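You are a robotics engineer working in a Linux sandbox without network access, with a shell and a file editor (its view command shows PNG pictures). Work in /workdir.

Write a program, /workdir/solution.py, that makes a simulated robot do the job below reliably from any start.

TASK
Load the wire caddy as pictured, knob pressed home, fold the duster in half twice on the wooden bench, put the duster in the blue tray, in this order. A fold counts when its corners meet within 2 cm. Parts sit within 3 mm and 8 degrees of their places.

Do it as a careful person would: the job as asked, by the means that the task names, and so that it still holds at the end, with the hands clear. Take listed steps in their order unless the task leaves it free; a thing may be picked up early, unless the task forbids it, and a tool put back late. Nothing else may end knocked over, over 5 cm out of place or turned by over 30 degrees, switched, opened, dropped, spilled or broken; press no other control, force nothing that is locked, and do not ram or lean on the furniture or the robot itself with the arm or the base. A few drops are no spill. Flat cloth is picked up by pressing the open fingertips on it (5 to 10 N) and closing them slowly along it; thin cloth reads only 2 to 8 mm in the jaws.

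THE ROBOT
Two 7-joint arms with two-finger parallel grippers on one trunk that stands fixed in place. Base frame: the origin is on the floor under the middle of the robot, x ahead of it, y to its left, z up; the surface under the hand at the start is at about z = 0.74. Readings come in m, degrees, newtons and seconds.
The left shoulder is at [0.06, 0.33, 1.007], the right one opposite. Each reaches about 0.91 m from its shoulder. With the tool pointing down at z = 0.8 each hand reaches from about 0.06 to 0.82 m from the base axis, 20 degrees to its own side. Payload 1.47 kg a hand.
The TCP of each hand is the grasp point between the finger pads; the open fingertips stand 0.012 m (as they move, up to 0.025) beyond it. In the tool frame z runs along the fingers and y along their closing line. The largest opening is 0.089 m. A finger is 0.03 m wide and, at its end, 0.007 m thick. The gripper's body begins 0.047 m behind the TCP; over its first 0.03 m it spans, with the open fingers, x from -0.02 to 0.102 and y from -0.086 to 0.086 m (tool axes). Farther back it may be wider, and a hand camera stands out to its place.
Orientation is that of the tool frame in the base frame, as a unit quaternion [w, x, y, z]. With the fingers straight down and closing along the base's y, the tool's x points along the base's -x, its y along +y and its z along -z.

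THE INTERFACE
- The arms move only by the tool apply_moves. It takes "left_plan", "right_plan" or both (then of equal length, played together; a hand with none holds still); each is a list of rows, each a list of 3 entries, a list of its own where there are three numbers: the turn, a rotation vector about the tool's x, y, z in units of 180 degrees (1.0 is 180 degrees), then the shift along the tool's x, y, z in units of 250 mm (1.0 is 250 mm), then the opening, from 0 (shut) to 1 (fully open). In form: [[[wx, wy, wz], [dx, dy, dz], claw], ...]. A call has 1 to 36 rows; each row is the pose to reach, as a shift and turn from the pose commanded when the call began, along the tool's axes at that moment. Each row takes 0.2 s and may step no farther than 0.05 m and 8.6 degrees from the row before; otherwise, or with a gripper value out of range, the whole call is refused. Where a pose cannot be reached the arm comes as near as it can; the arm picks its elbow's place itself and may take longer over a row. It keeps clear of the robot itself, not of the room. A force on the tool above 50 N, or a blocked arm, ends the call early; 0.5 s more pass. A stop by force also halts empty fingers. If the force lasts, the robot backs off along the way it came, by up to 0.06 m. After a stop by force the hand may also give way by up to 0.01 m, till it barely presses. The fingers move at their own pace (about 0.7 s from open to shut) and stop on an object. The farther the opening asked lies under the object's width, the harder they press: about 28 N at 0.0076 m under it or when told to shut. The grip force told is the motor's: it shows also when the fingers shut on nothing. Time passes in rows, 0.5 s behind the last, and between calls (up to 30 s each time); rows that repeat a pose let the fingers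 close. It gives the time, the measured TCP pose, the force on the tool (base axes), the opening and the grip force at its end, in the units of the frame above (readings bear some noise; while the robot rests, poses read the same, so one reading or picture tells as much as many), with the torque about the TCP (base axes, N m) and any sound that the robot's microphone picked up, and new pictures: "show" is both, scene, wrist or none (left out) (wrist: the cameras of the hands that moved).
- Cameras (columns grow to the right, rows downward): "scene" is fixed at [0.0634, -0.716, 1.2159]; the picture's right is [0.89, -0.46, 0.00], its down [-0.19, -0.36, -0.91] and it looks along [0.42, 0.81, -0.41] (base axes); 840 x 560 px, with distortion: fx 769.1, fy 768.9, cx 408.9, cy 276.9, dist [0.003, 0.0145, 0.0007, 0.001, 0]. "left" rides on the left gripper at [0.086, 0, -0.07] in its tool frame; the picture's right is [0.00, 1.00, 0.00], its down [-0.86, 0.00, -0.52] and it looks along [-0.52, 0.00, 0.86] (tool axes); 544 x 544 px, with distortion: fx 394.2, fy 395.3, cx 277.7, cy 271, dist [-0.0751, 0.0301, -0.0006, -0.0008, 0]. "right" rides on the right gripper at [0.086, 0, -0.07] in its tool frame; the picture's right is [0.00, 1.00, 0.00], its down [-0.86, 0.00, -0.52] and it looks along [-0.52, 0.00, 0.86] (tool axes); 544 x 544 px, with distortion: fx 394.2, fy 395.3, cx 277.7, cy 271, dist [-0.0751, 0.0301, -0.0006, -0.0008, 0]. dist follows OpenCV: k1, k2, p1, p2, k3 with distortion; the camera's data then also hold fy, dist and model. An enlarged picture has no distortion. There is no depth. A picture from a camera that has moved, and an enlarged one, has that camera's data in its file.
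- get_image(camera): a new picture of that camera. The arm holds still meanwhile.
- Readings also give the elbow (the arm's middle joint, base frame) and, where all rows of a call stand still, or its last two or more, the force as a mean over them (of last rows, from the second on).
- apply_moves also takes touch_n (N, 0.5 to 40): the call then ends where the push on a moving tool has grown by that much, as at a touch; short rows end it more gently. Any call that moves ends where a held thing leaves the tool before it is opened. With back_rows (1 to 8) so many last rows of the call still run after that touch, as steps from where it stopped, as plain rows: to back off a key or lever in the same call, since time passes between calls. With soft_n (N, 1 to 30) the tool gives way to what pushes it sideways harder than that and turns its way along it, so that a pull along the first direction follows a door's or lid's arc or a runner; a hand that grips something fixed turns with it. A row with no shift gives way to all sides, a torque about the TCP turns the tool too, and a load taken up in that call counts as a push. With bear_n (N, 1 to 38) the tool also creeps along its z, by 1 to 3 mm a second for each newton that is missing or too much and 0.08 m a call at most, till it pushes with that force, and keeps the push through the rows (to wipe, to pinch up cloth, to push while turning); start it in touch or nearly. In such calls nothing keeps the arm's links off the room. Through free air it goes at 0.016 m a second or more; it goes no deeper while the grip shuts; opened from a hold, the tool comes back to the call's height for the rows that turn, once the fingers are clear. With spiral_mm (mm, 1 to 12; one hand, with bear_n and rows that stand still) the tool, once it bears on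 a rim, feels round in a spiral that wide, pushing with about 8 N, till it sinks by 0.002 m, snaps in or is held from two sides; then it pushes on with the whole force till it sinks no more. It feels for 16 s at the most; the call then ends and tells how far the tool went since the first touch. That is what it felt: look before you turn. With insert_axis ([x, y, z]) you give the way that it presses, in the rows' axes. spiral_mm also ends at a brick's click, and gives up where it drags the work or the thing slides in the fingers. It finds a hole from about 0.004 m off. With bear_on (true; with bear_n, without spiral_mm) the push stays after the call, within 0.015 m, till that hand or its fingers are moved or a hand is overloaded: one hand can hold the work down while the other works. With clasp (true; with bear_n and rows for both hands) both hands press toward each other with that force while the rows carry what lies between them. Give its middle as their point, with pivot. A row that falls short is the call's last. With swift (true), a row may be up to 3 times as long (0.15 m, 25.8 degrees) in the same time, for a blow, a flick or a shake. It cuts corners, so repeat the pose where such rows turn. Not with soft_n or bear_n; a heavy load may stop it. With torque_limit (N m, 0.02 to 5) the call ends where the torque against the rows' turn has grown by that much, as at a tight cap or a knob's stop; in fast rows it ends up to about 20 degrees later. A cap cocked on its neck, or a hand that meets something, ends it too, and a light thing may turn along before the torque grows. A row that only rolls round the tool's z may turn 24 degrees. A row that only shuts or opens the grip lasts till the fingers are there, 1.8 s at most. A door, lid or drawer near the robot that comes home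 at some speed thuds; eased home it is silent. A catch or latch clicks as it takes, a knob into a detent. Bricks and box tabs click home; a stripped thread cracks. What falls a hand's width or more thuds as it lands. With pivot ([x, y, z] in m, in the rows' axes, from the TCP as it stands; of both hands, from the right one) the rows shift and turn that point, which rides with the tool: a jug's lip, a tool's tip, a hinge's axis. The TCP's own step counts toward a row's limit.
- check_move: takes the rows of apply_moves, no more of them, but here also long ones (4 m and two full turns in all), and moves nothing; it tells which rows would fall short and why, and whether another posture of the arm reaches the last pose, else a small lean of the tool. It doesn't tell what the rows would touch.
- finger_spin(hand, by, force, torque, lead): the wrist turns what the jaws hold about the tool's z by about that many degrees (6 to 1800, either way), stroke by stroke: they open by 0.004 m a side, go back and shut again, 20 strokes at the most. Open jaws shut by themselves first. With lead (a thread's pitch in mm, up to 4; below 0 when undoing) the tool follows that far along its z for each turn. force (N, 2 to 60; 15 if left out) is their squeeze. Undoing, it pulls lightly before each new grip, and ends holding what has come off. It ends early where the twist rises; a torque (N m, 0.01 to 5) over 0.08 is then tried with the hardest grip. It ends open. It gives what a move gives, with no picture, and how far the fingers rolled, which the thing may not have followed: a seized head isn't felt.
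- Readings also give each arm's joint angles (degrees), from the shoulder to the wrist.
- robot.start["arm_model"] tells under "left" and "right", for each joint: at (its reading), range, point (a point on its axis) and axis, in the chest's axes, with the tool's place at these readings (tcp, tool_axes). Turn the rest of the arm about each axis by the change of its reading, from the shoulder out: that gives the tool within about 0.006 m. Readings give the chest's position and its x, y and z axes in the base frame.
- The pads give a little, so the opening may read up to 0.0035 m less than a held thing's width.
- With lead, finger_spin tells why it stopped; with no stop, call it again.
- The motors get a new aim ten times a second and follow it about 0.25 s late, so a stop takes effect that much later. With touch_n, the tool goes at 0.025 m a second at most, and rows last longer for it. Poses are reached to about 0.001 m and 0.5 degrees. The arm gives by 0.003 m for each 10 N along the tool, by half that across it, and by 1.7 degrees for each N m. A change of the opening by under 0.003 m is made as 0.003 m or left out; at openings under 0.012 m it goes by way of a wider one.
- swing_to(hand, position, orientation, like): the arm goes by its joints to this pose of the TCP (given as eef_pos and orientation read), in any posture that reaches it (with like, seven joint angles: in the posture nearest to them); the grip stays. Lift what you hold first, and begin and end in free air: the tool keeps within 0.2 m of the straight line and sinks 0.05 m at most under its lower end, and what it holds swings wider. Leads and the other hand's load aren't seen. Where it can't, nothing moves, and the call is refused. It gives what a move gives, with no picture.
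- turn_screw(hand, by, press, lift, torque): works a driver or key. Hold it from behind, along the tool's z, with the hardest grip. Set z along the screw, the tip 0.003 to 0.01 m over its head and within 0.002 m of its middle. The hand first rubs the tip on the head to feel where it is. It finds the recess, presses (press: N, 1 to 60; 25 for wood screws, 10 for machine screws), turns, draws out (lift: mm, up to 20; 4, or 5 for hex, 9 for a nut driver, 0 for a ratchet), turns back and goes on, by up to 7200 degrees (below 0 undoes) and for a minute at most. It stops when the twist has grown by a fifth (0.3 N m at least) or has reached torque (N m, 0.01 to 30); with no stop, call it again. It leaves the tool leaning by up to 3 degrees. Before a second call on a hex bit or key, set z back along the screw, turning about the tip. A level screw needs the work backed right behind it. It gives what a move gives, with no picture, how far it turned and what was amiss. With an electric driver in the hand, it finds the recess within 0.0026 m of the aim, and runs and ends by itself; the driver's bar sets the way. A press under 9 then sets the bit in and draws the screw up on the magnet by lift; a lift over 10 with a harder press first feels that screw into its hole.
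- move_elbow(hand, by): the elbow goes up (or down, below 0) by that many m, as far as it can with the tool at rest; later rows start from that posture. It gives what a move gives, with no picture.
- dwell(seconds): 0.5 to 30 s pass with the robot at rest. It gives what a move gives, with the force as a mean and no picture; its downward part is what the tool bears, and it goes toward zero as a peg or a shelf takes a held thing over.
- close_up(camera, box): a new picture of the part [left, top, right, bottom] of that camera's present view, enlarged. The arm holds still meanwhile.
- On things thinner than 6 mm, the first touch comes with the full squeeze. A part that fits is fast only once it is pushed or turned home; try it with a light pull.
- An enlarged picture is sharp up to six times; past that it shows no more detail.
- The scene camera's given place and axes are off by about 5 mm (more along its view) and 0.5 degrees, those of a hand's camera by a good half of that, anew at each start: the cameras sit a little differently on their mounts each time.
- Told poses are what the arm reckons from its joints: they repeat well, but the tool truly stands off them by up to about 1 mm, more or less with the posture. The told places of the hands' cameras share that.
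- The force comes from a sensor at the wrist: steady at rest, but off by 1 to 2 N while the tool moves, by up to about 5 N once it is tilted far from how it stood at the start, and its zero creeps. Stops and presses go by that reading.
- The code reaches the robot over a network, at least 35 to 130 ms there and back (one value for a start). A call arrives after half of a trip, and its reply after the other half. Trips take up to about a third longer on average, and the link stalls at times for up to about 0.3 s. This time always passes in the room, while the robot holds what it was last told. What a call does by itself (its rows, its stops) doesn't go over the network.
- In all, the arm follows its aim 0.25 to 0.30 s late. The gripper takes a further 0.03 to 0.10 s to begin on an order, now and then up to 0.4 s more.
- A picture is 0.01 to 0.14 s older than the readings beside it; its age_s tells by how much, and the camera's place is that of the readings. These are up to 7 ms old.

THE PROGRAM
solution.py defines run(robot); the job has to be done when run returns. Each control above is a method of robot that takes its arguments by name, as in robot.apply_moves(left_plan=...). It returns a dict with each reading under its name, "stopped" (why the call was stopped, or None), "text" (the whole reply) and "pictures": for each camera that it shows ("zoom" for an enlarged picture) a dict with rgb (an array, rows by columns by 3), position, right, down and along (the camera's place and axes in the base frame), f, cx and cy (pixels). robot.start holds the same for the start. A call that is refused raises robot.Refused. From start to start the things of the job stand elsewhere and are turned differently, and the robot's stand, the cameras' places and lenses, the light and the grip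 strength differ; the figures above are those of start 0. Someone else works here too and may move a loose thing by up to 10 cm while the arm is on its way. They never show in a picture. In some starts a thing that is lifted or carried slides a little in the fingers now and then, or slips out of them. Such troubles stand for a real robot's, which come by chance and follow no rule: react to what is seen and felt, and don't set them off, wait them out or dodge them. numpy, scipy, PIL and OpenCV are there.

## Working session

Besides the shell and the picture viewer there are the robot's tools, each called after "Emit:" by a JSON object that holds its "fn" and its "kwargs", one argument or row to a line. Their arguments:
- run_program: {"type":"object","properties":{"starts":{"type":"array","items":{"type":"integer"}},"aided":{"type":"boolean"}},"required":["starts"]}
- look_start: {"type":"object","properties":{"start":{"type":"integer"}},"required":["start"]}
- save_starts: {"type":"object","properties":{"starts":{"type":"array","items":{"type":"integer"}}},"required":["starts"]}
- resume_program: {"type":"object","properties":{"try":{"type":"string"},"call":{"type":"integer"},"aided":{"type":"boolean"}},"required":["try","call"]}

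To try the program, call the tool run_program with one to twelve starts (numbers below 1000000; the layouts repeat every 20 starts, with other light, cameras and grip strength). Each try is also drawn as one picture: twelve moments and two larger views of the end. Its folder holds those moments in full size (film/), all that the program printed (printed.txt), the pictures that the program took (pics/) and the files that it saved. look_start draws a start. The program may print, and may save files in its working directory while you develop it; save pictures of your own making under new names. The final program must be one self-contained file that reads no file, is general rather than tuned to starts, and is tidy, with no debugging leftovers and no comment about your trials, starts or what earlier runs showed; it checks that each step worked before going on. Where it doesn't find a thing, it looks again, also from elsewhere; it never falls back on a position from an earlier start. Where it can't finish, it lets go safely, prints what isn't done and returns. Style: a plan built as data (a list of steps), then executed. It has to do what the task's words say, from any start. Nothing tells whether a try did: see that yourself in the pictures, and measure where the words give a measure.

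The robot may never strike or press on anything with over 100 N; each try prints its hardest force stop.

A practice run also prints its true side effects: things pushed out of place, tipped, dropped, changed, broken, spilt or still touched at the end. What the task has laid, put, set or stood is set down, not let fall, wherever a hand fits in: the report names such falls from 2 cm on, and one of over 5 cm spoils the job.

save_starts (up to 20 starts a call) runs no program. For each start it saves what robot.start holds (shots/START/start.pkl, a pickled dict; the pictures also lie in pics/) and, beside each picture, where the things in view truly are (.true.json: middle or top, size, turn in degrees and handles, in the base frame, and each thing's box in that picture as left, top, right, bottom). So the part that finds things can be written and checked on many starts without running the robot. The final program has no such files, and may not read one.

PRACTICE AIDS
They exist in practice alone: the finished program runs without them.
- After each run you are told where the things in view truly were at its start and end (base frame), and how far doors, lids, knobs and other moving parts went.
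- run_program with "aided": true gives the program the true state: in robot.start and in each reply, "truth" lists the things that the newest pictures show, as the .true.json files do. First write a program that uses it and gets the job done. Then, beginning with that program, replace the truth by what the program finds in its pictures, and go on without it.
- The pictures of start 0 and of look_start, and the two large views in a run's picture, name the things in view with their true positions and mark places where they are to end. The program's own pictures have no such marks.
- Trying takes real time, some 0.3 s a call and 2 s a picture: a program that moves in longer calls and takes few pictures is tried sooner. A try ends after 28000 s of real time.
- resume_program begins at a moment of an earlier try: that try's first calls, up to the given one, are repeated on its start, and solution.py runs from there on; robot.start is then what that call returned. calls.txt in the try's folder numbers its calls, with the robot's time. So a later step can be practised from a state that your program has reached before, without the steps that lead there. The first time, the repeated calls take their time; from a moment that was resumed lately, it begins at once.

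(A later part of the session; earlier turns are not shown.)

```bash
cd /workdir/dev; cat src/60_duster.py
```

```text
# ---------------------------------------------------------------- finding the duster and the tray

DUSTER_SIDE = 0.266
FLAT, HALF, QUARTER = (0.269, 0.269), (0.138, 0.270), (0.135, 0.137)
LAYER = 0.005
TRAY_SIDE, TRAY_FLOOR, TRAY_RIM = 0.215, 0.744, 0.765
SPACING = 0.002

Corner = namedtuple("Corner", "index at ahead behind flaw")


def square_to(angle):
    """The heading nearest to straight ahead among those square or parallel to this one."""
    return wrap(4 * angle) / 4


class Cloth:
    """The duster's outline on the bench, anticlockwise and evenly spaced, and the rectangle round it."""

    def __init__(self, outline, creased, shade_at):
        self.creased, self.smooth, self.shade_at = creased, creased < 0.015, shade_at
        if cv2.contourArea(np.float32(outline), True) < 0:
            outline = outline[::-1]
        outline = ndimage.gaussian_filter1d(outline, 1.5, axis=0, mode="wrap")
        along = np.r_[0, np.cumsum(length(np.roll(outline, -1, 0) - outline))]
        stations = np.arange(0, along[-1], SPACING)
        self.outline = np.stack([np.interp(stations, along[:-1], outline[:, k], period=along[-1]) for k in (0, 1)]
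                                + [0 * stations], 1)
        self.area = area_of(outline)
        middle, angle, _ = rectangle_of(outline)
        self.frame = Pose(point(middle, 0), turn(Z * square_to(angle)))
        self.size = np.ptp(self.frame.into(self.outline), axis=0)[:2]

    def corner(self, far, left):
        """The outline's outermost point toward one corner of the rectangle; far and left are 1 or -1."""
        return self.outline[(self.frame.into(self.outline) @ [far, left, 0]).argmax()]

    def rim(self, outward, beside):
        """The outline's outermost point in a direction, on the line through a point."""
        abreast = self.outline[abs((self.outline - beside) @ np.cross(Z, outward)) < 0.012]
        reach = (abreast - beside) @ outward
        return point(beside, 0) + outward * np.median(reach[reach > reach.max() - 0.01])

    def sides(self):
        """The widths at both ends along x, then those along y."""
        widths = []
        for way, other, extent in ((0, 1, self.size[1]), (1, 0, self.size[0])):
            outward = self.frame.axes[:, way]
            for end in (1, -1):
                beside = self.frame.at + self.frame.axes[:, other] * end * max(extent / 2 - 0.025, 0)
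                widths.append((self.rim(outward, beside) - self.rim(-outward, beside)) @ outward)
        return np.reshape(widths, (2, 2))

    def is_block(self, size, slack=0.012):
        """Whether it lies as a full, smooth rectangle of this size along x and y."""
        gaps = [length(self.corner(*signs) - self.frame.out(point(self.size / 2 * signs, 0)))
                for signs in ((1, 1), (1, -1), (-1, 1), (-1, -1))]
        return (np.all(abs(self.sides().T - size) < slack) and np.all(self.size < np.add(size, 2 * slack))
                and max(gaps) < 0.022 and self.smooth)

    def ledge(self, outward, beside):
        """How far the upper layer ends within the rim, on the line through a point; its edge shows as a dark line."""
        depths, rim = np.arange(0.0035, 0.035, 0.0005), self.rim(outward, beside)
        strip = rim + np.arange(-0.012, 0.0121, 0.002)[:, None, None] * np.cross(Z, outward) - depths[:, None] * outward
        shade = self.shade_at(strip).mean(0)
        rise = shade[6:] - shade[:-6]
        return depths[3 + rise.argmax()] if rise.max() > 0.08 else 0.0

    def corners(self):
        """Points of the outline that could be the cloth's own corners: sharp and about square."""
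        count = len(self.outline)
        ahead, behind = (unit(np.roll(self.outline, -way * 12, 0) - self.outline) for way in (1, -1))
        angles = np.degrees(np.arctan2(np.cross(ahead, behind)[:, 2], (ahead * behind).sum(1))) % 360
        found = []
        for index in np.flatnonzero((angles < 128) & (angles == ndimage.minimum_filter1d(angles, 17, mode="wrap"))):
            arms = [self.outline[(index + way * np.arange(4, 15)) % count] for way in (1, -1)]
            ways = [unit(arm[-3:].mean(0) - arm[:3].mean(0)) for arm in arms]
            angle = np.degrees(np.arccos(ways[0] @ ways[1]))
            if 25 < angle < 140:
                meet = np.linalg.solve(np.stack([ways[0], -ways[1]], 1)[:2], (arms[1].mean(0) - arms[0].mean(0))[:2])
                blunt = length(arms[0].mean(0) + meet[0] * ways[0] - self.outline[index])
                found.append(Corner(index, self.outline[index], *ways, abs(angle - 90) / 20 + blunt / 0.002))
        return found

    def hems(self, near_only):
        """Pairs of corners with one whole side of the cloth between them, the likeliest first."""
        pairs = []
        for first in self.corners():
            for second in self.corners():
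                along = (second.index - first.index) % len(self.outline) * SPACING
                chord = second.at - first.at
                near = chord[1] < 0
                if 0.21 < along < 0.30 and 0.215 < length(chord) < DUSTER_SIDE + 0.012 and (near or not near_only):
                    flaw = first.flaw + second.flaw + abs(along - DUSTER_SIDE) / 0.012 + 3.5 * unit(chord)[0] ** 2 + near
                    pairs.append((flaw, first, second))
        return [pair[1:] for pair in sorted(pairs, key=lambda pair: pair[0])]

    def shows_in(self, view, near, z):
        """Whether the view shows the outline round a point where it was."""
        inward = np.cross(Z, unit(np.roll(self.outline, -3, 0) - np.roll(self.outline, 3, 0)))
        close = length(self.outline[:, :2] - near[:2]) < 0.045
        margin = 0.008 if self.smooth else 0.016
        inside, outside = (self.outline[close] + way * margin * inward[close] + Z * z for way in (1, -1))
        return share_painted(view, "duster", inside) > 0.7 and share_painted(view, "duster", outside, False) < 0.35


def find_cloth(view, middle, z):
    """The duster as the view shows it at height z, and whether all of it is in the picture."""
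    plan = Map(view, middle, 0.36, z, 0.001)
    patches = plan.patches(plan.of(painted(view, "duster")) > 0.5, thinnest=0.004, gaps=0.004)
    if not patches or area_of(patches[0]) < 0.005:
        return None, False
    inside = cv2.fillPoly(np.zeros(plan.seen.shape, np.uint8), [np.int32((patches[0] - plan.origin)[:, ::-1] / 0.001)], 1)
    inside = cv2.erode(inside, plan.disc(0.024)) > 0
    shade = np.log(view.rgb[..., 1] + 15)
    creases = cv2.morphologyEx(plan.of(shade), cv2.MORPH_BLACKHAT, plan.disc(0.006)) > 0.12
    cloth = Cloth(patches[0], (creases & inside).sum() / max(inside.sum(), 1),
                  lambda points: sample(shade, view.project(points + Z * z)))
    halo = cloth.outline + 0.006 * unit(cloth.outline - cloth.frame.at) + Z * z
    return cloth, view.sees(halo).mean() > 0.99


def find_tray(view, middle, jig):
    """The tray's frame, on its floor; the fingers and the duster may hide a part of it."""
    plan = Map(view, middle, 0.36, TRAY_RIM, 0.003)
    blue = plan.of(painted(view, "blue", True)) * (jig.floor(plan.points, 0.02) == BENCH_Z)
    hidden = cv2.dilate(plan.of(painted(view, "duster", True) | (view.value < 45)), plan.disc(0.006))
    other = plan.seen * (1 - blue) * (1 - hidden)
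    offsets = np.stack(np.meshgrid(*[np.arange(-56, 57) * plan.cell] * 2, [0], indexing="ij"), -1)[:, :, 0]
    best, best_merit = None, 0.2
    for angle in range(-44, 45, 2):
        square = np.clip((TRAY_SIDE / 2 - abs(offsets @ turn(Z * angle)).max(-1)) / plan.cell + 0.5, 0, 1)
        merit = cv2.filter2D(blue - 3 * other, -1, square / square.sum(), borderType=cv2.BORDER_CONSTANT)
        merit -= 0.1 * length(plan.points[..., :2] - middle[:2])
        if merit.max() > best_merit:
            best_merit = merit.max()
            best = Pose(point(plan.points.reshape(-1, 3)[merit.argmax()], TRAY_FLOOR), turn(Z * angle))
    return best


# ---------------------------------------------------------------- folding

CLEAR_Z = 0.90
ROUNDS = 6
FACING = {"left": -90, "right": -270}
LIFTING = [(-0.02, 0.29), (-0.185, 0.29), (-0.185, 0.253)]
DRAWING = [(-0.095, 0.223), (0.089, 0.03), (0.109, 0.012)]
LANDING_TILTS = (22, 18, 14, 10, 6)
PINCH_HOVER, PINCH_OPENING, PINCH_WIDTH = 0.06, 0.040, 0.002
EDGE_BITE, TOP_BITE = 0.028, 0.052
PINCH_TILT, PINCH_FORCE = 4, 7
TRAY_LOOKOUTS = [(-0.04, -0.64), (0.0, -0.48), (0.0, -0.76), (0.12, -0.62)]

Grip = namedtuple("Grip", "hand inward inset")
Scoop = namedtuple("Scoop", "layers height bite aside tilt force least")
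TWO_LAYERS = Scoop(layers=2, height=0.007, bite=0.039, aside=0.012, tilt=28, force=7, least=0.0055)
FOUR_LAYERS = Scoop(layers=3, height=0.012, bite=0.046, aside=0.008, tilt=36, force=8, least=0.0078)
Fold = namedtuple("Fold", "layers insets overhang slack")
FIRST_FOLD = Fold(layers=1, insets={"left": 0.004, "right": 0.0}, overhang=0.042, slack=0.014)
SECOND_FOLD = Fold(layers=2, insets={"left": 0.0}, overhang=0.042, slack=0.0)


def pointing(direction, tilt):
    """The lean that tilts the fingers toward a level direction."""
    return np.cross(direction, Z) * tilt


def by_tips(tips, yaw, lean=np.zeros(3), width=0.008):
    """The hand's pose with its fingertips at a point."""
    return along_fingers(Pose(tips, tool_axes(yaw, lean)), -tip_reach(width))


def tips_of(hand):
    return along_fingers(hand, tip_reach(0.008)).at


def pinch_pose(side, edge, inward, yaw, bite=EDGE_BITE):
    """The open hand with its inner finger by the bite within the edge; leaned sideways if that is far to reach."""
    tips = point(edge + inward * (bite - PINCH_OPENING / 2), BENCH_Z + LAYER + 0.002)
    hands = [by_tips(tips, yaw, pointing(inward, PINCH_TILT) + inward * sideways, PINCH_OPENING)
             for sideways in (0, 3, -3, 6, -6, 9, -9)]
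    return min(hands, key=lambda hand: strain(side, hand.moved(Z * PINCH_HOVER)))


def scoop_stages(edge, inward, yaw, scoop):
    """Poses and openings by which one finger pins a stack while the other slides under its edge."""
    for width in np.arange(scoop.height / np.sin(np.radians(scoop.tilt)) - 0.007, scoop.bite + 0.012, 0.0034)[::-1]:
        tilt = np.arcsin(scoop.height / (width + 0.007))
        tips = point(edge + inward * (scoop.bite - width / 2 * np.cos(tilt)), BENCH_Z + scoop.height - width / 2 * np.sin(tilt))
        yield by_tips(tips, yaw, pointing(inward, np.degrees(tilt)), width), width


def arc_pose(start, end, yaw, first_lean, last_lean, share):
    """The hand part of the way along the arch that its fingertips follow in a fold."""
    tips = start + (end - start) * (1 - np.cos(np.pi * share)) / 2 + Z * 0.08 * np.sin(np.pi * share)
    return by_tips(tips, yaw, (1 - share) * first_lean + share * last_lean)


class Folder:
    """Spreads the duster, folds it and lays it in the tray."""

    def __init__(self, rig, loader):
        self.rig, self.loader = rig, loader
        self.tray, self.last_seen, self.laid_out = None, None, 0.0

    # ---- looking

    def park(self, *sides):
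        for side in sides:
            if not self.rig.is_at(side, PARKED[side], 0.03):
                self.rig.move(side, *self.rig.way_over(side, PARKED[side], CLEAR_Z + 0.04))
                self.rig.unwind(side)

    def look_down(self, side, xy):
        """A view from straight above a point, the other hand out of the way."""
        rig, lookout = self.rig, camera_over(point(xy, BENCH_Z) - X * 0.08, 0.46, -180, 10)
        self.park(*set(SHOULDERS) - {side})
        if not rig.is_at(side, lookout, 0.07):
            rig.opening[side] = FULL_WIDTH
            rig.move(side, *rig.way_over(side, lookout, CLEAR_Z))
            rig.unwind(side)
        return rig.look(side)

    def see_tray(self):
        jig = self.loader.jig
        known = [] if self.tray is None else [self.tray.at[:2]]
        for xy in known + [jig.board.at[:2] + offset for offset in TRAY_LOOKOUTS]:
            view = self.look_down("right", xy)
            self.tray = find_tray(view, xy, jig)
            if self.tray is not None:
                return view
        raise Setback("the tray is not in sight")

    def spot(self):
        """The middle of the free bench between the board, the tray, the leaflet and the front edge."""
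        board = self.loader.jig.board.at
        left, right = board[1] - BOARD_HALF[0], self.tray.at[1] + 0.54 * TRAY_SIDE
        spot = np.array([board[0] - 0.022, max((left + right) / 2, left - 0.21), 0])
        farthest = by_tips(spot + [0.145, -0.105, BENCH_Z + PINCH_HOVER], 90)
        return spot - X * min(strain("right", farthest), 0.016)

    def see(self, layers=1):
        """The duster's whole outline."""
        if self.tray is None:
            self.see_tray()
        xy = self.spot() if self.last_seen is None else self.last_seen
        others = [self.spot() + Y * shift for shift in (0.0, -0.3, 0.25)]
        for _ in range(6):
            view = self.look_down("left" if xy[1] > -0.12 else "right", xy)
            cloth, whole = find_cloth(view, xy, BENCH_Z + layers * LAYER)
            if cloth is None and not others:
                break
            if whole or cloth is not None and length(cloth.frame.at[:2] - xy[:2]) < 0.02:
                self.last_seen = cloth.frame.at
                return cloth
            xy = others.pop(0) if cloth is None else cloth.frame.at
        raise Setback("the duster is not in sight")

    # ---- handling

    def carry(self, ways, step=0.03):
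        if not self.rig.play(ways, step):
            raise Setback(f"the hands were stopped ({self.rig.state['stopped']})")
        for side, way in ways.items():
            if not self.rig.is_at(side, way[-1], 0.025):
                raise Setback(f"the {side} hand does not reach {np.round(way[-1].at, 2)}")

    def holding(self, sides, least=PINCH_WIDTH):
        if min(self.rig.width(side) for side in sides) < least:
            raise Setback("the duster is not in the fingers")

    def come_down(self, cloth, hands, opening, layers, force):
        """Brings the open hands to their poses at the duster's edge, after a last look at it."""
        rig = self.rig
        self.park(*set(SHOULDERS) - set(hands))
        hovers = {side: hand.moved(Z * PINCH_HOVER) for side, hand in hands.items()}
        rig.opening.update({side: opening for side in hands})
        self.carry({side: [rig.pose(side).at_height(max(CLEAR_Z, rig.pose(side).at[2])), hover.at_height(CLEAR_Z), hover]
                    for side, hover in hovers.items()}, ROW_STEP)
        if not all(rig.is_at(side, hover, 0.005) for side, hover in hovers.items()):
            self.carry({side: [hover] for side, hover in hovers.items()})
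        for side, hover in hovers.items():
            if not rig.is_at(side, hover, 0.008):
                raise Setback(f"the {side} hand does not reach the duster")
            if not cloth.shows_in(rig.look(side), tips_of(hover), BENCH_Z + layers * LAYER):
                raise Setback("the duster is no longer where it was")
        self.carry({side: [hand.moved(Z * 0.025)] for side, hand in hands.items()}, 0.02)
        rig.play({side: [hand] for side, hand in hands.items()}, 0.005, touch_n=force)

    def pinch(self, cloth, grips, layers=1):
        """Takes the cloth: the outer finger sweeps it against the inner one, which keeps its place."""
        self.come_down(cloth, {side: grip.hand for side, grip in grips.items()}, PINCH_OPENING, layers, PINCH_FORCE)
        widths = [PINCH_OPENING] * 2 + list(np.linspace(PINCH_OPENING, 0, 8)[1:]) + [0] * 2
        creep = {side: [grip.inward * (PINCH_OPENING - max(width, LAYER)) / 2 for width in widths]
                 for side, grip in grips.items()}
        self.rig.fingers({side: widths for side in grips}, creep, bear_n=PINCH_FORCE)
        self.holding(grips)

    def scoop(self, cloth, side, inward, scoop):
        """Takes all layers of the folded duster together, near the middle of one end."""
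        rig, ahead = self.rig, cloth.frame.axes[:, 0]
        stages = list(scoop_stages(cloth.rim(-inward, cloth.frame.at - ahead * scoop.aside), inward, heading(-ahead), scoop))
        self.come_down(cloth, {side: stages[0][0]}, stages[0][1], scoop.layers, 12)
        rig.fingers({side: [stages[0][1]] * 3}, bear_n=scoop.force)
        rise = Z * (rig.pose(side).at - stages[0][0].at)
        rig.apply({side + "_plan": [rig.row(side, hand.moved(rise), width) for hand, width in stages[1:]]}, {})
        rig.fingers({side: [0.004, 0]})
        self.holding([side], scoop.least)

    def release(self, sides, opening=0.036):
        """Opens the fingers and draws them out along their length."""
        rig = self.rig
        rig.fingers({side: [0.6 * opening, opening, opening] for side in sides})
        outs = {side: along_fingers(rig.pose(side), -0.05) for side in sides}
        rig.play({side: [along_fingers(out, 0.025), out, out.at_height(max(CLEAR_Z, out.at[2]))]
                  for side, out in outs.items()}, 0.02)
        for side in sides:
            rig.rise(side, CLEAR_Z)

    def recover(self):
        """After a setback: lowers what the hands still hold onto the bench, and lets go."""
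        rig = self.rig
        shut = [side for side in SHOULDERS if rig.opening[side] == 0]
        if any(rig.width(side) > PINCH_WIDTH for side in shut):
            rig.play({side: [rig.pose(side).at_height(min(rig.pose(side).at[2], BENCH_Z + 0.055))] for side in shut}, 0.02)
        if shut:
            self.release(shut)

    # ---- spreading

    def has_room(self, side, hand, width=PINCH_OPENING):
        rim = np.concatenate(face_edges([TRAY_SIDE / 2] * 2, TRAY_RIM - TRAY_FLOOR, (40, 40), 0))[:, 0]
        obstacles = np.concatenate([self.loader.fixtures(), self.tray.out(rim)])
        return (strain(side, hand.moved(Z * PINCH_HOVER)) < 0.004 and wrist_free(side, hand, 165)
                and self.loader.clearance(hand.moved(Z * 0.003), width, obstacles) > 0)

    def corner_grip(self, side, corner, forward, chord, bite):
        """A grip on a corner by one of the hems that leave it, or None if the hand has no room there."""
        hem, other = (corner.ahead, corner.behind) if forward else (corner.behind, corner.ahead)
        middle = heading(corner.at[:2] - SHOULDERS[side]) - 180
        for inset, swing in ((0.024, 30), (0.030, 15), (0.036, 10)):
            yaw = heading(chord) + np.clip(wrap(heading(hem) - heading(chord)), -swing, swing)
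            yaw = np.clip(FACING[side] + wrap(yaw - FACING[side]), middle - 160, middle + 160)
            inward = toward(yaw + 90) * np.sign(toward(yaw + 90) @ (other - hem * (other @ hem)))
            hand = pinch_pose(side, corner.at + hem * inset, inward, yaw, bite)
            if abs(wrap(yaw - heading(chord))) < 45 and self.has_room(side, hand):
                return Grip(hand, inward, inset)
        return None

    def take_hem(self, cloth, hem, bites):
        """Lays the duster out by the two ends of a hem, if both hands have room there."""
        right, left = sorted(hem, key=lambda corner: corner.at[1])
        ends = {"right": (right, left.at - right.at), "left": (left, right.at - left.at)}
        grips = {side: next(filter(None, (self.corner_grip(side, corner, corner is hem[0], chord, bite)
                                          for bite in bites)), None) for side, (corner, chord) in ends.items()}
        if all(grips.values()):
            self.lay_out(cloth, grips)
        return all(grips.values())

    def drag(self, cloth, hem):
        """Draws a hem's right corner some way toward its place, with whichever hand can take it."""
        corner = min(hem, key=lambda corner: corner.at[1])
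        way = self.spot() + [0.08, -0.14, 0] - corner.at
        for side, forward in product(("right", "left"), (True, False)) if length(way) > 0.03 else ():
            grip = self.corner_grip(side, corner, forward, corner.ahead if forward else corner.behind, EDGE_BITE)
            if grip is not None:
                self.pinch(cloth, {side: grip})
                start = self.rig.pose(side)
                end = start.moved(unit(way) * min(length(way), 0.08))
                self.carry({side: [start.moved(Z * 0.012), end.moved(Z * 0.012), end.moved(Z * 0.004)]}, 0.02)
                self.release([side])
                return True
        return False

    def lay_out(self, cloth, grips):
        """Lifts the duster by two corners till it hangs free, and draws it out flat on the bench."""
        self.pinch(cloth, grips)
        spot = self.spot()

        def stretched(side, *stations):
            way = 1 if side == "left" else -1
            return [by_tips(spot + [x, way * (0.128 - grips[side].inset), BENCH_Z + height], FACING[side])
                    for x, height in stations]

        self.carry({side: [self.rig.pose(side).moved(Z * 0.08)] + stretched(side, *LIFTING) for side in grips})
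        self.holding(grips)
        self.carry({side: stretched(side, *DRAWING) for side in grips}, 0.016)
        self.last_seen, self.laid_out = spot, cloth.area
        self.release(grips)

    def trail(self, side):
        """Lifts the duster with one hand till it hangs free, and draws it out toward that hand's side."""
        rig, spot, way = self.rig, self.spot(), Y * (1 if side == "left" else -1)
        high, drawn, low = (by_tips(spot + way * along + Z * (BENCH_Z + height), -180, pointing(-way, tilt))
                            for along, height, tilt in ((-0.20, 0.385, 45), (0.12, 0.035, 20), (0.14, 0.014, 20)))
        rig.move(side, rig.pose(side).at_height(1.05), high, step=0.03)
        self.holding([side])
        self.carry({side: [drawn, low]}, 0.02)
        self.last_seen = spot
        self.release([side])

    def shake_out(self, cloth):
        """Takes the duster's top layer at its outermost tip, so that the rest falls open."""
        middle = cloth.outline.mean(0)
        for tip in sorted(cloth.outline[::4], key=lambda tip: -length(tip - middle - [0.02, 0.02, 0])):
            inward = unit(middle - tip)
            for side, square in product(SHOULDERS, (90, -90)):
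                hand = pinch_pose(side, tip, inward, heading(inward) + square, TOP_BITE)
                if self.has_room(side, hand):
                    self.pinch(cloth, {side: Grip(hand, inward, 0)})
                    return self.trail(side)
        raise Setback("neither hand has room to take the duster")

    def open_further(self, cloth, stubborn):
        """One move toward a flat duster: by a whole hem where one shows, or else by any tip."""
        doubled = cloth.smooth and cloth.area < 0.045
        for hem in cloth.hems(near_only=doubled or stubborn)[:2]:
            if not doubled and (self.take_hem(cloth, hem, [EDGE_BITE]) or self.drag(cloth, hem)):
                return
            if self.take_hem(cloth, hem, [TOP_BITE] if doubled else [EDGE_BITE, TOP_BITE]):
                return
        self.shake_out(cloth)

    def spread(self):
        """Gets the duster to lie flat; where laying it out has gained nothing, it is taken by its other side."""
        for _ in range(ROUNDS):
            cloth = self.see()
            if cloth.is_block(FLAT):
                return
            stubborn, self.laid_out = abs(cloth.area - self.laid_out) < 0.004, 0.0
            self.open_further(cloth, stubborn)
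        raise Setback("the duster does not lie flat")

    # ---- folding

    def fold_over(self, cloth, way, fold):
        """Lays the held edge on the opposite one, draws the slack out of the upper half, and lets go."""
        rig, sides = self.rig, list(fold.insets)
        starts, taken = {side: rig.pose(side) for side in sides}, rig.width(sides[0])
        goals = {side: cloth.rim(way, tips_of(starts[side])) + np.cross(Z, way) * fold.insets[side] for side in sides}

        def arc(side, sixteenths, landing, drawn=0.0):
            start, (yaw, lean) = tips_of(starts[side]), yaw_and_lean(starts[side].axes)
            end = point(goals[side] - way * (fold.overhang - drawn), BENCH_Z + fold.layers * LAYER + 0.012)
            return [arc_pose(start, end, yaw, lean, pointing(-way, landing - 220 * drawn), k / 16) for k in sixteenths]

        tilts = {side: min(LANDING_TILTS, key=lambda tilt: strain(side, along_fingers(arc(side, [16], tilt)[0], -0.05)))
                 for side in sides}
        self.carry({side: arc(side, range(1, 13), tilts[side]) for side in sides})
        self.holding(sides)
        if fold.layers > 1 and rig.width(sides[0]) < min(0.0073, taken - 0.0015):
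            self.carry({side: arc(side, range(11, 0, -1), tilts[side]) for side in sides})
            self.release(sides)
            raise Undone("a layer of the duster has slipped out of the fingers")
        for side in sides:
            goals[side] += way * self.edge_shift(rig.look(side), goals[side], way, fold.layers)
        self.carry({side: arc(side, range(13, 17), tilts[side]) + arc(side, [16], tilts[side], fold.slack)
                    for side in sides}, 0.01)
        self.release(sides)

    @staticmethod
    def edge_shift(view, expected, way, layers):
        """How far the lying edge is beyond where it was expected."""
        across, along = np.arange(-0.05, 0.051, 0.005), np.arange(-0.03, 0.0301, 0.0005)
        points = point(expected, BENCH_Z + layers * LAYER) + across[:, None, None] * np.cross(Z, way) + along[:, None] * way
        uv = view.project(points)
        cloth = sample(np.float32(painted(view, "duster")), uv) > 0.5
        clear = (sample(view.free, uv) > 0.5).all(1) & cloth[:, :6].all(1) & ~cloth[:, -6:].any(1)
        return np.median(along[0] + cloth[clear].sum(1) * 0.0005) if clear.sum() > 2 else 0.0

    def fold_once(self):
        """Lays the far edge on the near one, with both hands."""
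        cloth = self.see()
        if not cloth.is_block(FLAT):
            raise Undone("the duster does not lie flat")
        ahead, left = cloth.frame.axes[:, 0], cloth.frame.axes[:, 1]
        self.pinch(cloth, {side: Grip(pinch_pose(side, cloth.rim(ahead, cloth.corner(1, way) - left * way * 0.03), -ahead,
                                                 heading(-way * left)), -ahead, 0.03)
                           for side, way in (("left", 1), ("right", -1))})
        self.fold_over(cloth, -ahead, FIRST_FOLD)

    def fold_twice(self):
        """Lays the left end on the right one."""
        cloth = self.see(2)
        ahead, left = cloth.frame.axes[:, 0], cloth.frame.axes[:, 1]
        if not cloth.is_block(HALF) or max(cloth.ledge(-ahead, cloth.corner(-1, way) - left * way * 0.026)
                                           for way in (1, -1)) > 0.0125:
            raise Undone("the first fold is not even")
        self.scoop(cloth, "left", -left, TWO_LAYERS)
        self.fold_over(cloth, -left, SECOND_FOLD)
        folded, near_hem = self.see(3), cloth.frame.at - ahead * 0.045
        if not folded.is_block(QUARTER):
            raise Undone("the second fold is not even")
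        in_place = abs((folded.frame.at - cloth.frame.at) @ ahead) < 0.006
        if in_place and 0.006 < (cloth.rim(-left, near_hem) - folded.rim(-left, near_hem)) @ left < 0.03:
            raise Undone("the upper half of the duster reaches beyond the lower one")

    # ---- putting away

    def over_tray(self, y, height):
        return by_tips(self.tray.out([-FOUR_LAYERS.aside, y, height]), heading(-self.tray.axes[:, 0]),
                       pointing(self.tray.axes[:, 1], 36))

    def overlap(self, cloth):
        """Which points of the duster's outline lie within the tray's rim."""
        return abs(self.tray.into(cloth.outline)[:, :2]).max(1) < TRAY_SIDE / 2

    def put_in_tray(self):
        """Carries the folded duster over the tray and draws it out on the tray's floor."""
        rig, cloth = self.rig, self.see(3)
        if not cloth.is_block(QUARTER):
            raise Undone("the second fold is not even")
        self.see_tray()
        if self.overlap(cloth).all():
            return
        if self.overlap(cloth).any():
            raise Undone("the duster lies on the tray's rim")
        self.scoop(cloth, "right", cloth.frame.axes[:, 1], FOUR_LAYERS)
        self.carry({"right": [rig.pose("right").moved(rise) for rise in ([0, 0.03, 0.07], [0, 0.04, 0.14])]}, 0.025)
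        for _ in range(3):
            self.carry({"right": [self.over_tray(0.06, 0.15)]}, 0.025)
            self.holding(["right"], FOUR_LAYERS.least - 0.001)
            expected = self.tray
            self.tray = find_tray(rig.look("right"), expected.at, self.loader.jig) or expected
            if length(self.tray.at - expected.at) < 0.012:
                self.tray = expected
                break
        self.carry({"right": [self.over_tray(0.06, 0.10), self.over_tray(-0.02, 0.025), self.over_tray(-0.033, 0.014)]},
                   0.012)
        self.last_seen = self.tray.at
        upper = rig.pose("right").axes[:, 1] * np.sign(rig.pose("right").axes[2, 1])
        rig.fingers({"right": [0.016, 0.024, 0.030]}, {"right": [upper * shift for shift in (0.002, 0.006, 0.009)]})
        self.release(["right"], 0.030)

    def check_tray(self):
        cloth = find_cloth(self.see_tray(), self.tray.at, TRAY_FLOOR + 3 * LAYER)[0]
        if cloth is None or not self.overlap(cloth).all():
            raise Undone("the duster does not lie in the tray")
        if not cloth.is_block(QUARTER):
            raise Undone("the duster has not stayed folded")
        self.park(*SHOULDERS)
```

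```bash
cd /workdir/dev; cat src/10_geometry.py src/40_rig.py src/70_run.py
```

```text
"""Loads the wire caddy, folds the duster in half twice and lays it in the blue tray.

Everything is found with the two hand cameras. Lengths are in metres, angles in degrees.
"""
from collections import Counter, namedtuple
from contextlib import suppress
from itertools import product

import cv2
import numpy as np
from scipy import ndimage
from scipy.spatial.transform import Rotation

BENCH_Z = 0.740
BOARD_Z = 0.751
BOARD_HALF = np.array([0.135, 0.150])
BOARD_FROM_CADDY = np.array([0.0, 0.105, 0.0])
CADDY_HALF = np.array([0.098, 0.032])
CADDY_DECK = 0.012
POST_PITCH = 0.066
POST_RADIUS = 0.004
POST_TOPS = {1: 0.0755, 0: 0.085, -1: 0.0755}
REEL_RADIUS, REEL_HEIGHT = 0.022, 0.024
KNOB_RADIUS, KNOB_HEIGHT = 0.010, 0.017
BAR_HALF = np.array([0.080, 0.011, 0.007])

SHOULDERS = {"left": np.array([0.06, 0.33]), "right": np.array([0.06, -0.33])}
FULL_WIDTH = 0.0888
FINGER_HALF = 0.014
CAMERA_AT = np.array([0.0864, 0.0, -0.0704])
CAMERA_AXES = np.array([[0, 1, 0], [-0.85594, 0, -0.51707], [-0.51707, 0, 0.85594]]).T
DOWN = np.diag([-1.0, 1.0, -1.0])
X, Y, Z = np.eye(3)


class Setback(Exception):
    """One attempt at a step did not work; the step may be tried again."""


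class Undone(Setback):
    """What the step before should have left is not there; that step has to be done again."""


# ---------------------------------------------------------------- geometry

class Pose:
    """A frame: its origin and its axes (as columns)."""

    def __init__(self, at, axes=np.eye(3)):
        self.at = np.array(at, float)
        self.axes = np.array(axes, float)

    def out(self, points):
        return np.asarray(points) @ self.axes.T + self.at

    def into(self, points):
        return (np.asarray(points) - self.at) @ self.axes

    def __mul__(self, inner):
        return Pose(self.out(inner.at), self.axes @ inner.axes)

    def inverse(self):
        return Pose(self.into(np.zeros(3)), self.axes.T)

    def moved(self, shift):
        return Pose(self.at + shift, self.axes)

    def at_height(self, z):
        return Pose([self.at[0], self.at[1], z], self.axes)

    @property
    def tilt(self):
        return np.degrees(np.arccos(np.clip(self.axes[2, 2], -1, 1)))


def turn(vector):
    """The rotation matrix of a rotation vector in degrees."""
    return Rotation.from_rotvec(np.radians(vector)).as_matrix()


def turn_vector(matrix):
    return np.degrees(Rotation.from_matrix(matrix).as_rotvec())


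def unit(vector):
    return vector / (np.linalg.norm(vector, axis=-1, keepdims=True) + 1e-12)


def length(vector):
    return np.linalg.norm(vector, axis=-1)


def wrap(angle):
    return (angle + 180) % 360 - 180


def heading(vector):
    return np.degrees(np.arctan2(vector[1], vector[0]))


def toward(angle):
    return np.array([np.cos(np.radians(angle)), np.sin(np.radians(angle)), 0.0])


def point(xy, z):
    return np.array([xy[0], xy[1], z])


def lean_of(axis):
    """The shortest rotation vector that takes the vertical into this axis."""
    if length(axis[:2]) < 1e-9:
        return X * (0 if axis[2] > 0 else 180)
    return unit(np.cross(Z, axis)) * np.degrees(np.arccos(np.clip(axis[2], -1, 1)))


def tool_axes(yaw, lean=np.zeros(3)):
    """Fingers down, the camera on the side opposite to the heading yaw, then leaned."""
    return turn(lean) @ turn(Z * yaw) @ DOWN


def yaw_and_lean(axes):
    lean = lean_of(-axes[:, 2])
    return heading(-(turn(-lean) @ axes)[:, 0]), lean


def tip_reach(width):
    """How far the fingertips stand beyond the TCP at this opening."""
    return np.interp(width, [0, 0.008, 0.022, 0.0448, 0.0668, 0.0888],
                     [0.0242, 0.025, 0.025, 0.0237, 0.0194, 0.0122])


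def box_corners(low, high):
    return np.array([[x, y, z] for x in (low[0], high[0]) for y in (low[1], high[1]) for z in (low[2], high[2])])


def box_distance(points, low, high):
    """Distance of points from a box, below zero inside it."""
    beyond = np.maximum(np.subtract(low, points), np.subtract(points, high))
    return length(np.maximum(beyond, 0)) + np.minimum(beyond.max(-1), 0)


def finger_boxes(width):
    """The fingers and their links, as boxes in the tool frame."""
    gap, tip = width / 2, tip_reach(width)
    boxes = []
    for y0, y1, half, z0, z1 in ((gap, gap + 0.011, FINGER_HALF, tip - 0.040, tip),
                                 (gap - 0.003, gap + 0.024, 0.017, tip - 0.075, tip - 0.038)):
        boxes += [((-half, y0, z0), (half, y1, z1)), ((-half, -y1, z0), (half, -y0, z1))]
    return boxes


# ---------------------------------------------------------------- the arms

ROW_STEP, ROW_TURN, CALL_ROWS = 0.045, 8.0, 36
SHOULDER_Z, ARM_LENGTH = 1.007, 0.648
POSTURES = {"left": [0, -20, 0, 118, 0, 82, 90], "right": [0, -20, 0, 118, 0, 82, 0]}
SHOULDER_RANGE = (-80, 45)
PARKED = {"left": Pose([0.33, 0.47, 1.02], tool_axes(-150)), "right": Pose([0.33, -0.47, 1.02], tool_axes(-190))}


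def wrist_yaw(side, pose):
    """The pose's yaw, counted so that the wrist's stop does not lie between any two yaws."""
    middle = heading(pose.at[:2] - SHOULDERS[side]) - 180
    return middle + wrap(yaw_and_lean(pose.axes)[0] - middle)


def wrist_free(side, pose, limit=152):
    return abs(wrist_yaw(side, pose) - heading(pose.at[:2] - SHOULDERS[side]) + 180) < limit


def along_fingers(pose, distance):
    return pose.moved(pose.axes[:, 2] * distance)


def wrist_span(side, pose):
    """From the shoulder to the wrist's middle, which stands off the tool's axis toward the shoulder."""
    shoulder = along_fingers(pose, -0.247).into(point(SHOULDERS[side], SHOULDER_Z))
    return np.hypot(shoulder[2], length(shoulder[:2]) - 0.076)


def strain(side, pose):
    """How far the wrist would lie too near to the shoulder or too far from it."""
    span = wrist_span(side, pose)
    return max(0.0, 0.135 - span, span - (ARM_LENGTH - 0.010))


def in_reach(side, pose):
    """The pose, drawn level toward the shoulder as far as the arm's length demands."""
    excess = max(0.0, wrist_span(side, pose) - (ARM_LENGTH - 0.005))
    return pose.moved(1.05 * excess * unit(point(SHOULDERS[side] - pose.at[:2], 0)))


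def between(side, start, end, share):
    leans = [yaw_and_lean(pose.axes)[1] for pose in (start, end)]
    yaws = [wrist_yaw(side, pose) for pose in (start, end)]
    return Pose(start.at + share * (end.at - start.at),
                tool_axes(yaws[0] + share * (yaws[1] - yaws[0]), leans[0] + share * (leans[1] - leans[0])))


def rows_needed(side, start, end, step):
    swept = np.hypot(wrist_yaw(side, end) - wrist_yaw(side, start),
                     length(yaw_and_lean(end.axes)[1] - yaw_and_lean(start.axes)[1]))
    count = max(1, int(np.ceil(max(length(end.at - start.at) / step, swept / ROW_TURN))))
    while True:
        axes = [between(side, start, end, k / count).axes for k in range(count + 1)]
        if all(length(turn_vector(a.T @ b)) < ROW_TURN + 0.3 for a, b in zip(axes, axes[1:])):
            return count
        count += 1


def camera_over(target, distance, yaw, slant=0.0):
    """The tool pose from which the hand's camera looks at the target, slanted from the vertical."""
    axes = turn(Z * yaw) @ turn(Y * (31.2 - slant)) @ DOWN
    return Pose(np.array(target) - axes @ (CAMERA_AXES[:, 2] * distance + CAMERA_AT), axes)


class Rig:
    """The two arms and their cameras, commanded by poses in the base frame."""

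    def __init__(self, robot):
        self.robot, self.state = robot, robot.start
        self.opening = {side: FULL_WIDTH for side in SHOULDERS}
        self.mounts, self.gains = {}, {}
        self.sounds = ""

    def pose(self, side):
        w, x, y, z = self.state[side + "_orientation"]
        return Pose(self.state[side + "_eef_pos"], Rotation.from_quat([x, y, z, w]).as_matrix())

    def width(self, side):
        return self.state[side + "_gripper_width"]

    def force(self, side):
        return np.array(self.state[side + "_ft_force"])

    def row(self, side, pose, opening):
        shift = self.pose(side).inverse() * pose
        return [(turn_vector(shift.axes) / 180).tolist(), (shift.at / 0.25).tolist(),
                float(np.clip(opening / FULL_WIDTH, 0, 1))]

    def apply(self, plans, options):
        self.state = self.robot.apply_moves(**plans, **options)
        self.sounds += str(self.state.get("heard", ""))

    def rows_through(self, ways, step):
        """Each hand's poses row by row, and for each row the number of the waypoint it leads to."""
        tracks, leads = {side: [self.pose(side)] for side in ways}, []
        for index, goals in enumerate(zip(*([in_reach(side, goal) for goal in way] for side, way in ways.items()))):
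            count = max(rows_needed(side, tracks[side][-1], goal, step) for side, goal in zip(ways, goals))
            for side, goal in zip(ways, goals):
                start = tracks[side][-1]
                tracks[side] += [between(side, start, goal, k / count) for k in range(1, count + 1)]
            leads += [index] * count
        return {side: track[1:] for side, track in tracks.items()}, leads

    def play(self, ways, step=ROW_STEP, **options):
        """Moves the hands together through their waypoints. True if nothing stopped them."""
        for _ in range(6):
            tracks, leads = self.rows_through(ways, step)
            plans = {side + "_plan": [self.row(side, pose, self.opening[side]) for pose in track[:CALL_ROWS]]
                     for side, track in tracks.items()}
            self.apply(plans, options)
            if self.state["stopped"] or len(leads) <= CALL_ROWS:
                break
            ways = {side: way[leads[CALL_ROWS]:] for side, way in ways.items()}
        return not self.state["stopped"]

    def move(self, side, *way, **options):
        return self.play({side: way}, **options)

    def is_at(self, side, goal, within=0.004):
        pose = self.pose(side)
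        return length(pose.at - goal.at) < within and length(turn_vector(pose.axes.T @ goal.axes)) < within * 750

    def way_over(self, side, goal, height):
        """Waypoints that go up to the height, across, and down to the goal."""
        here = self.pose(side)
        return ([here.at_height(height)] * bool(here.at[2] < height - 0.002)
                + [goal.at_height(height)] * bool(goal.at[2] < height - 0.002) + [goal])

    def rise(self, side, height):
        """Lifts a hand that is still low; where its arm would meet the trunk, it goes upright and outward first."""
        for _ in range(2):
            here = self.pose(side)
            if here.at[2] < height - 0.02:
                self.move(side, here.at_height(height))
            here = self.pose(side)
            if here.at[2] < height - 0.02:
                self.move(side, Pose(here.at + [0.02, 0, 0.04], tool_axes(yaw_and_lean(here.axes)[0])))

    def travel(self, side, goal, height, within=0.004):
        if length(in_reach(side, goal).at - goal.at) > within:
            raise Setback(f"{np.round(goal.at, 2)} is too far for the {side} hand")
        if not self.move(side, *self.way_over(side, goal, height)):
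            raise Setback(f"the {side} hand was stopped on its way ({self.state['stopped']})")
        if not self.is_at(side, goal, within):
            self.move(side, goal)
            if not self.is_at(side, goal, within):
                raise Setback(f"the {side} hand does not reach {np.round(goal.at, 2)}")

    def reaches(self, side, *way):
        track = self.rows_through({side: way}, 0.2)[0][side]
        rows = [self.row(side, pose, self.opening[side]) for pose in track[::-1][::1 + len(track) // CALL_ROWS][::-1]]
        return "fall short" not in self.robot.check_move(**{side + "_plan": rows})["text"]

    def swing(self, side, goal):
        """Brings the arm to the goal in its usual posture."""
        x, y, z, w = Rotation.from_matrix(goal.axes).as_quat().tolist()
        try:
            self.state = self.robot.swing_to(hand=side, position=goal.at.tolist(), orientation=[w, x, y, z],
                                             like=POSTURES[side])
        except self.robot.Refused:
            self.move(side, goal)

    def unwind(self, side):
        """Restores the arm's usual posture if its shoulder has wound up; the hand is in free air."""
        if not SHOULDER_RANGE[0] < self.state[side + "_joint angles"][0] < SHOULDER_RANGE[1]:
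            self.swing(side, self.pose(side))

    def fingers(self, openings, shifts=None, **options):
        """Runs the fingers through lists of openings, the hands still or shifted by as many vectors."""
        shifts = shifts or {side: np.zeros((len(widths), 3)) for side, widths in openings.items()}
        plans = {side + "_plan": [self.row(side, self.pose(side).moved(shift), width)
                                  for width, shift in zip(widths, shifts[side])] for side, widths in openings.items()}
        self.opening.update({side: widths[-1] for side, widths in openings.items()})
        self.apply(plans, options)

    def picture(self, side):
        """A new picture; it is taken again while the camera's exposure still burns out the colours."""
        for _ in range(3):
            picture = self.robot.get_image(camera=side)["pictures"][side]
            if ((picture["rgb"].max(2) > 252) & (picture["rgb"].min(2) < 170)).mean() < 0.07:
                break
        return picture

    def calibrate(self, side):
        """Learns the camera's mount and colour cast; the hand is open and looks at the bench."""
        picture = self.picture(side)
        self.mounts[side] = find_mount([picture, self.robot.start["pictures"][side]])
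        self.gains[side] = white_balance(picture["rgb"])

    def look(self, side, holding=False, board=None):
        picture = self.picture(side)
        told = np.array([picture["right"], picture["down"], picture["along"]]).T
        tool = Pose(self.pose(side).at, Rotation.from_matrix(told @ CAMERA_AXES.T).as_matrix())
        return View(picture, tool, self.mounts[side], None if holding else self.width(side), self.gains[side], board)


# ---------------------------------------------------------------- the plan

Step = namedtuple("Step", "title worker action arguments attempts")
RED_END, MIDDLE, PLAIN_END = 1, 0, -1

PLAN = [
    Step("find the caddy", "loader", "find_jig", (), 2),
    Step("red reel at the red end", "loader", "load", ("red reel", RED_END, 0.0), 6),
    Step("black reel in the middle", "loader", "load", ("black reel", MIDDLE, 0.0), 6),
    Step("blue reel at the plain end", "loader", "load", ("blue reel", PLAIN_END, 0.0), 6),
    Step("yellow reel on the red one", "loader", "load", ("yellow reel", RED_END, REEL_HEIGHT), 6),
    Step("green reel on the black one", "loader", "load", ("green reel", MIDDLE, REEL_HEIGHT), 6),
    Step("orange reel on the blue one", "loader", "load", ("orange reel", PLAIN_END, REEL_HEIGHT), 6),
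    Step("top bar over the posts", "loader", "load", ("top bar", MIDDLE, 2 * REEL_HEIGHT), 6),
    Step("knob on the middle post", "loader", "load", ("knob", MIDDLE, 2 * REEL_HEIGHT + Bar.height), 6),
    Step("knob pressed home", "loader", "press_knob", (), 3),
    Step("duster spread flat", "folder", "spread", (), 6),
    Step("duster folded once", "folder", "fold_once", (), 9),
    Step("duster folded twice", "folder", "fold_twice", (), 7),
    Step("duster in the tray", "folder", "put_in_tray", (), 5),
    Step("duster seen folded in the tray, hands clear", "folder", "check_tray", (), 3),
]


def get_ready(rig):
    """Brings both arms into their usual postures, looking down, and calibrates their cameras."""
    for side, xy in (("right", (0.52, -0.33)), ("left", BENCH_LOOKOUTS[0])):
        rig.swing(side, camera_over(point(xy, BOARD_Z), 0.48, -90 if side == "left" else -180, 8))
        rig.calibrate(side)


def attempt(step, worker, refusal):
    """Tries a step once. Gives None if it has worked, or else what went wrong, with the hands free again."""
    try:
        getattr(worker, step.action)(*step.arguments)
        return None
    except (Setback, refusal) as setback:
        with suppress(Setback, refusal):
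            worker.recover()
        return setback


def run(robot):
    rig = Rig(robot)
    get_ready(rig)
    loader = Loader(rig)
    workers = {"loader": loader, "folder": Folder(rig, loader)}
    index, setbacks = 0, Counter()
    while index < len(PLAN):
        step = PLAN[index]
        setback = attempt(step, workers[step.worker], robot.Refused)
        if setback is None:
            index += 1
            continue
        setbacks[step] += 1
        index -= isinstance(setback, Undone)
        if setbacks[step] >= step.attempts:
            print(f"Stopped, because {setback}. Not done: " + "; ".join(rest.title for rest in PLAN[index:]) + ".")
            return
    print("The caddy is loaded, and the duster lies folded in the tray.")
```

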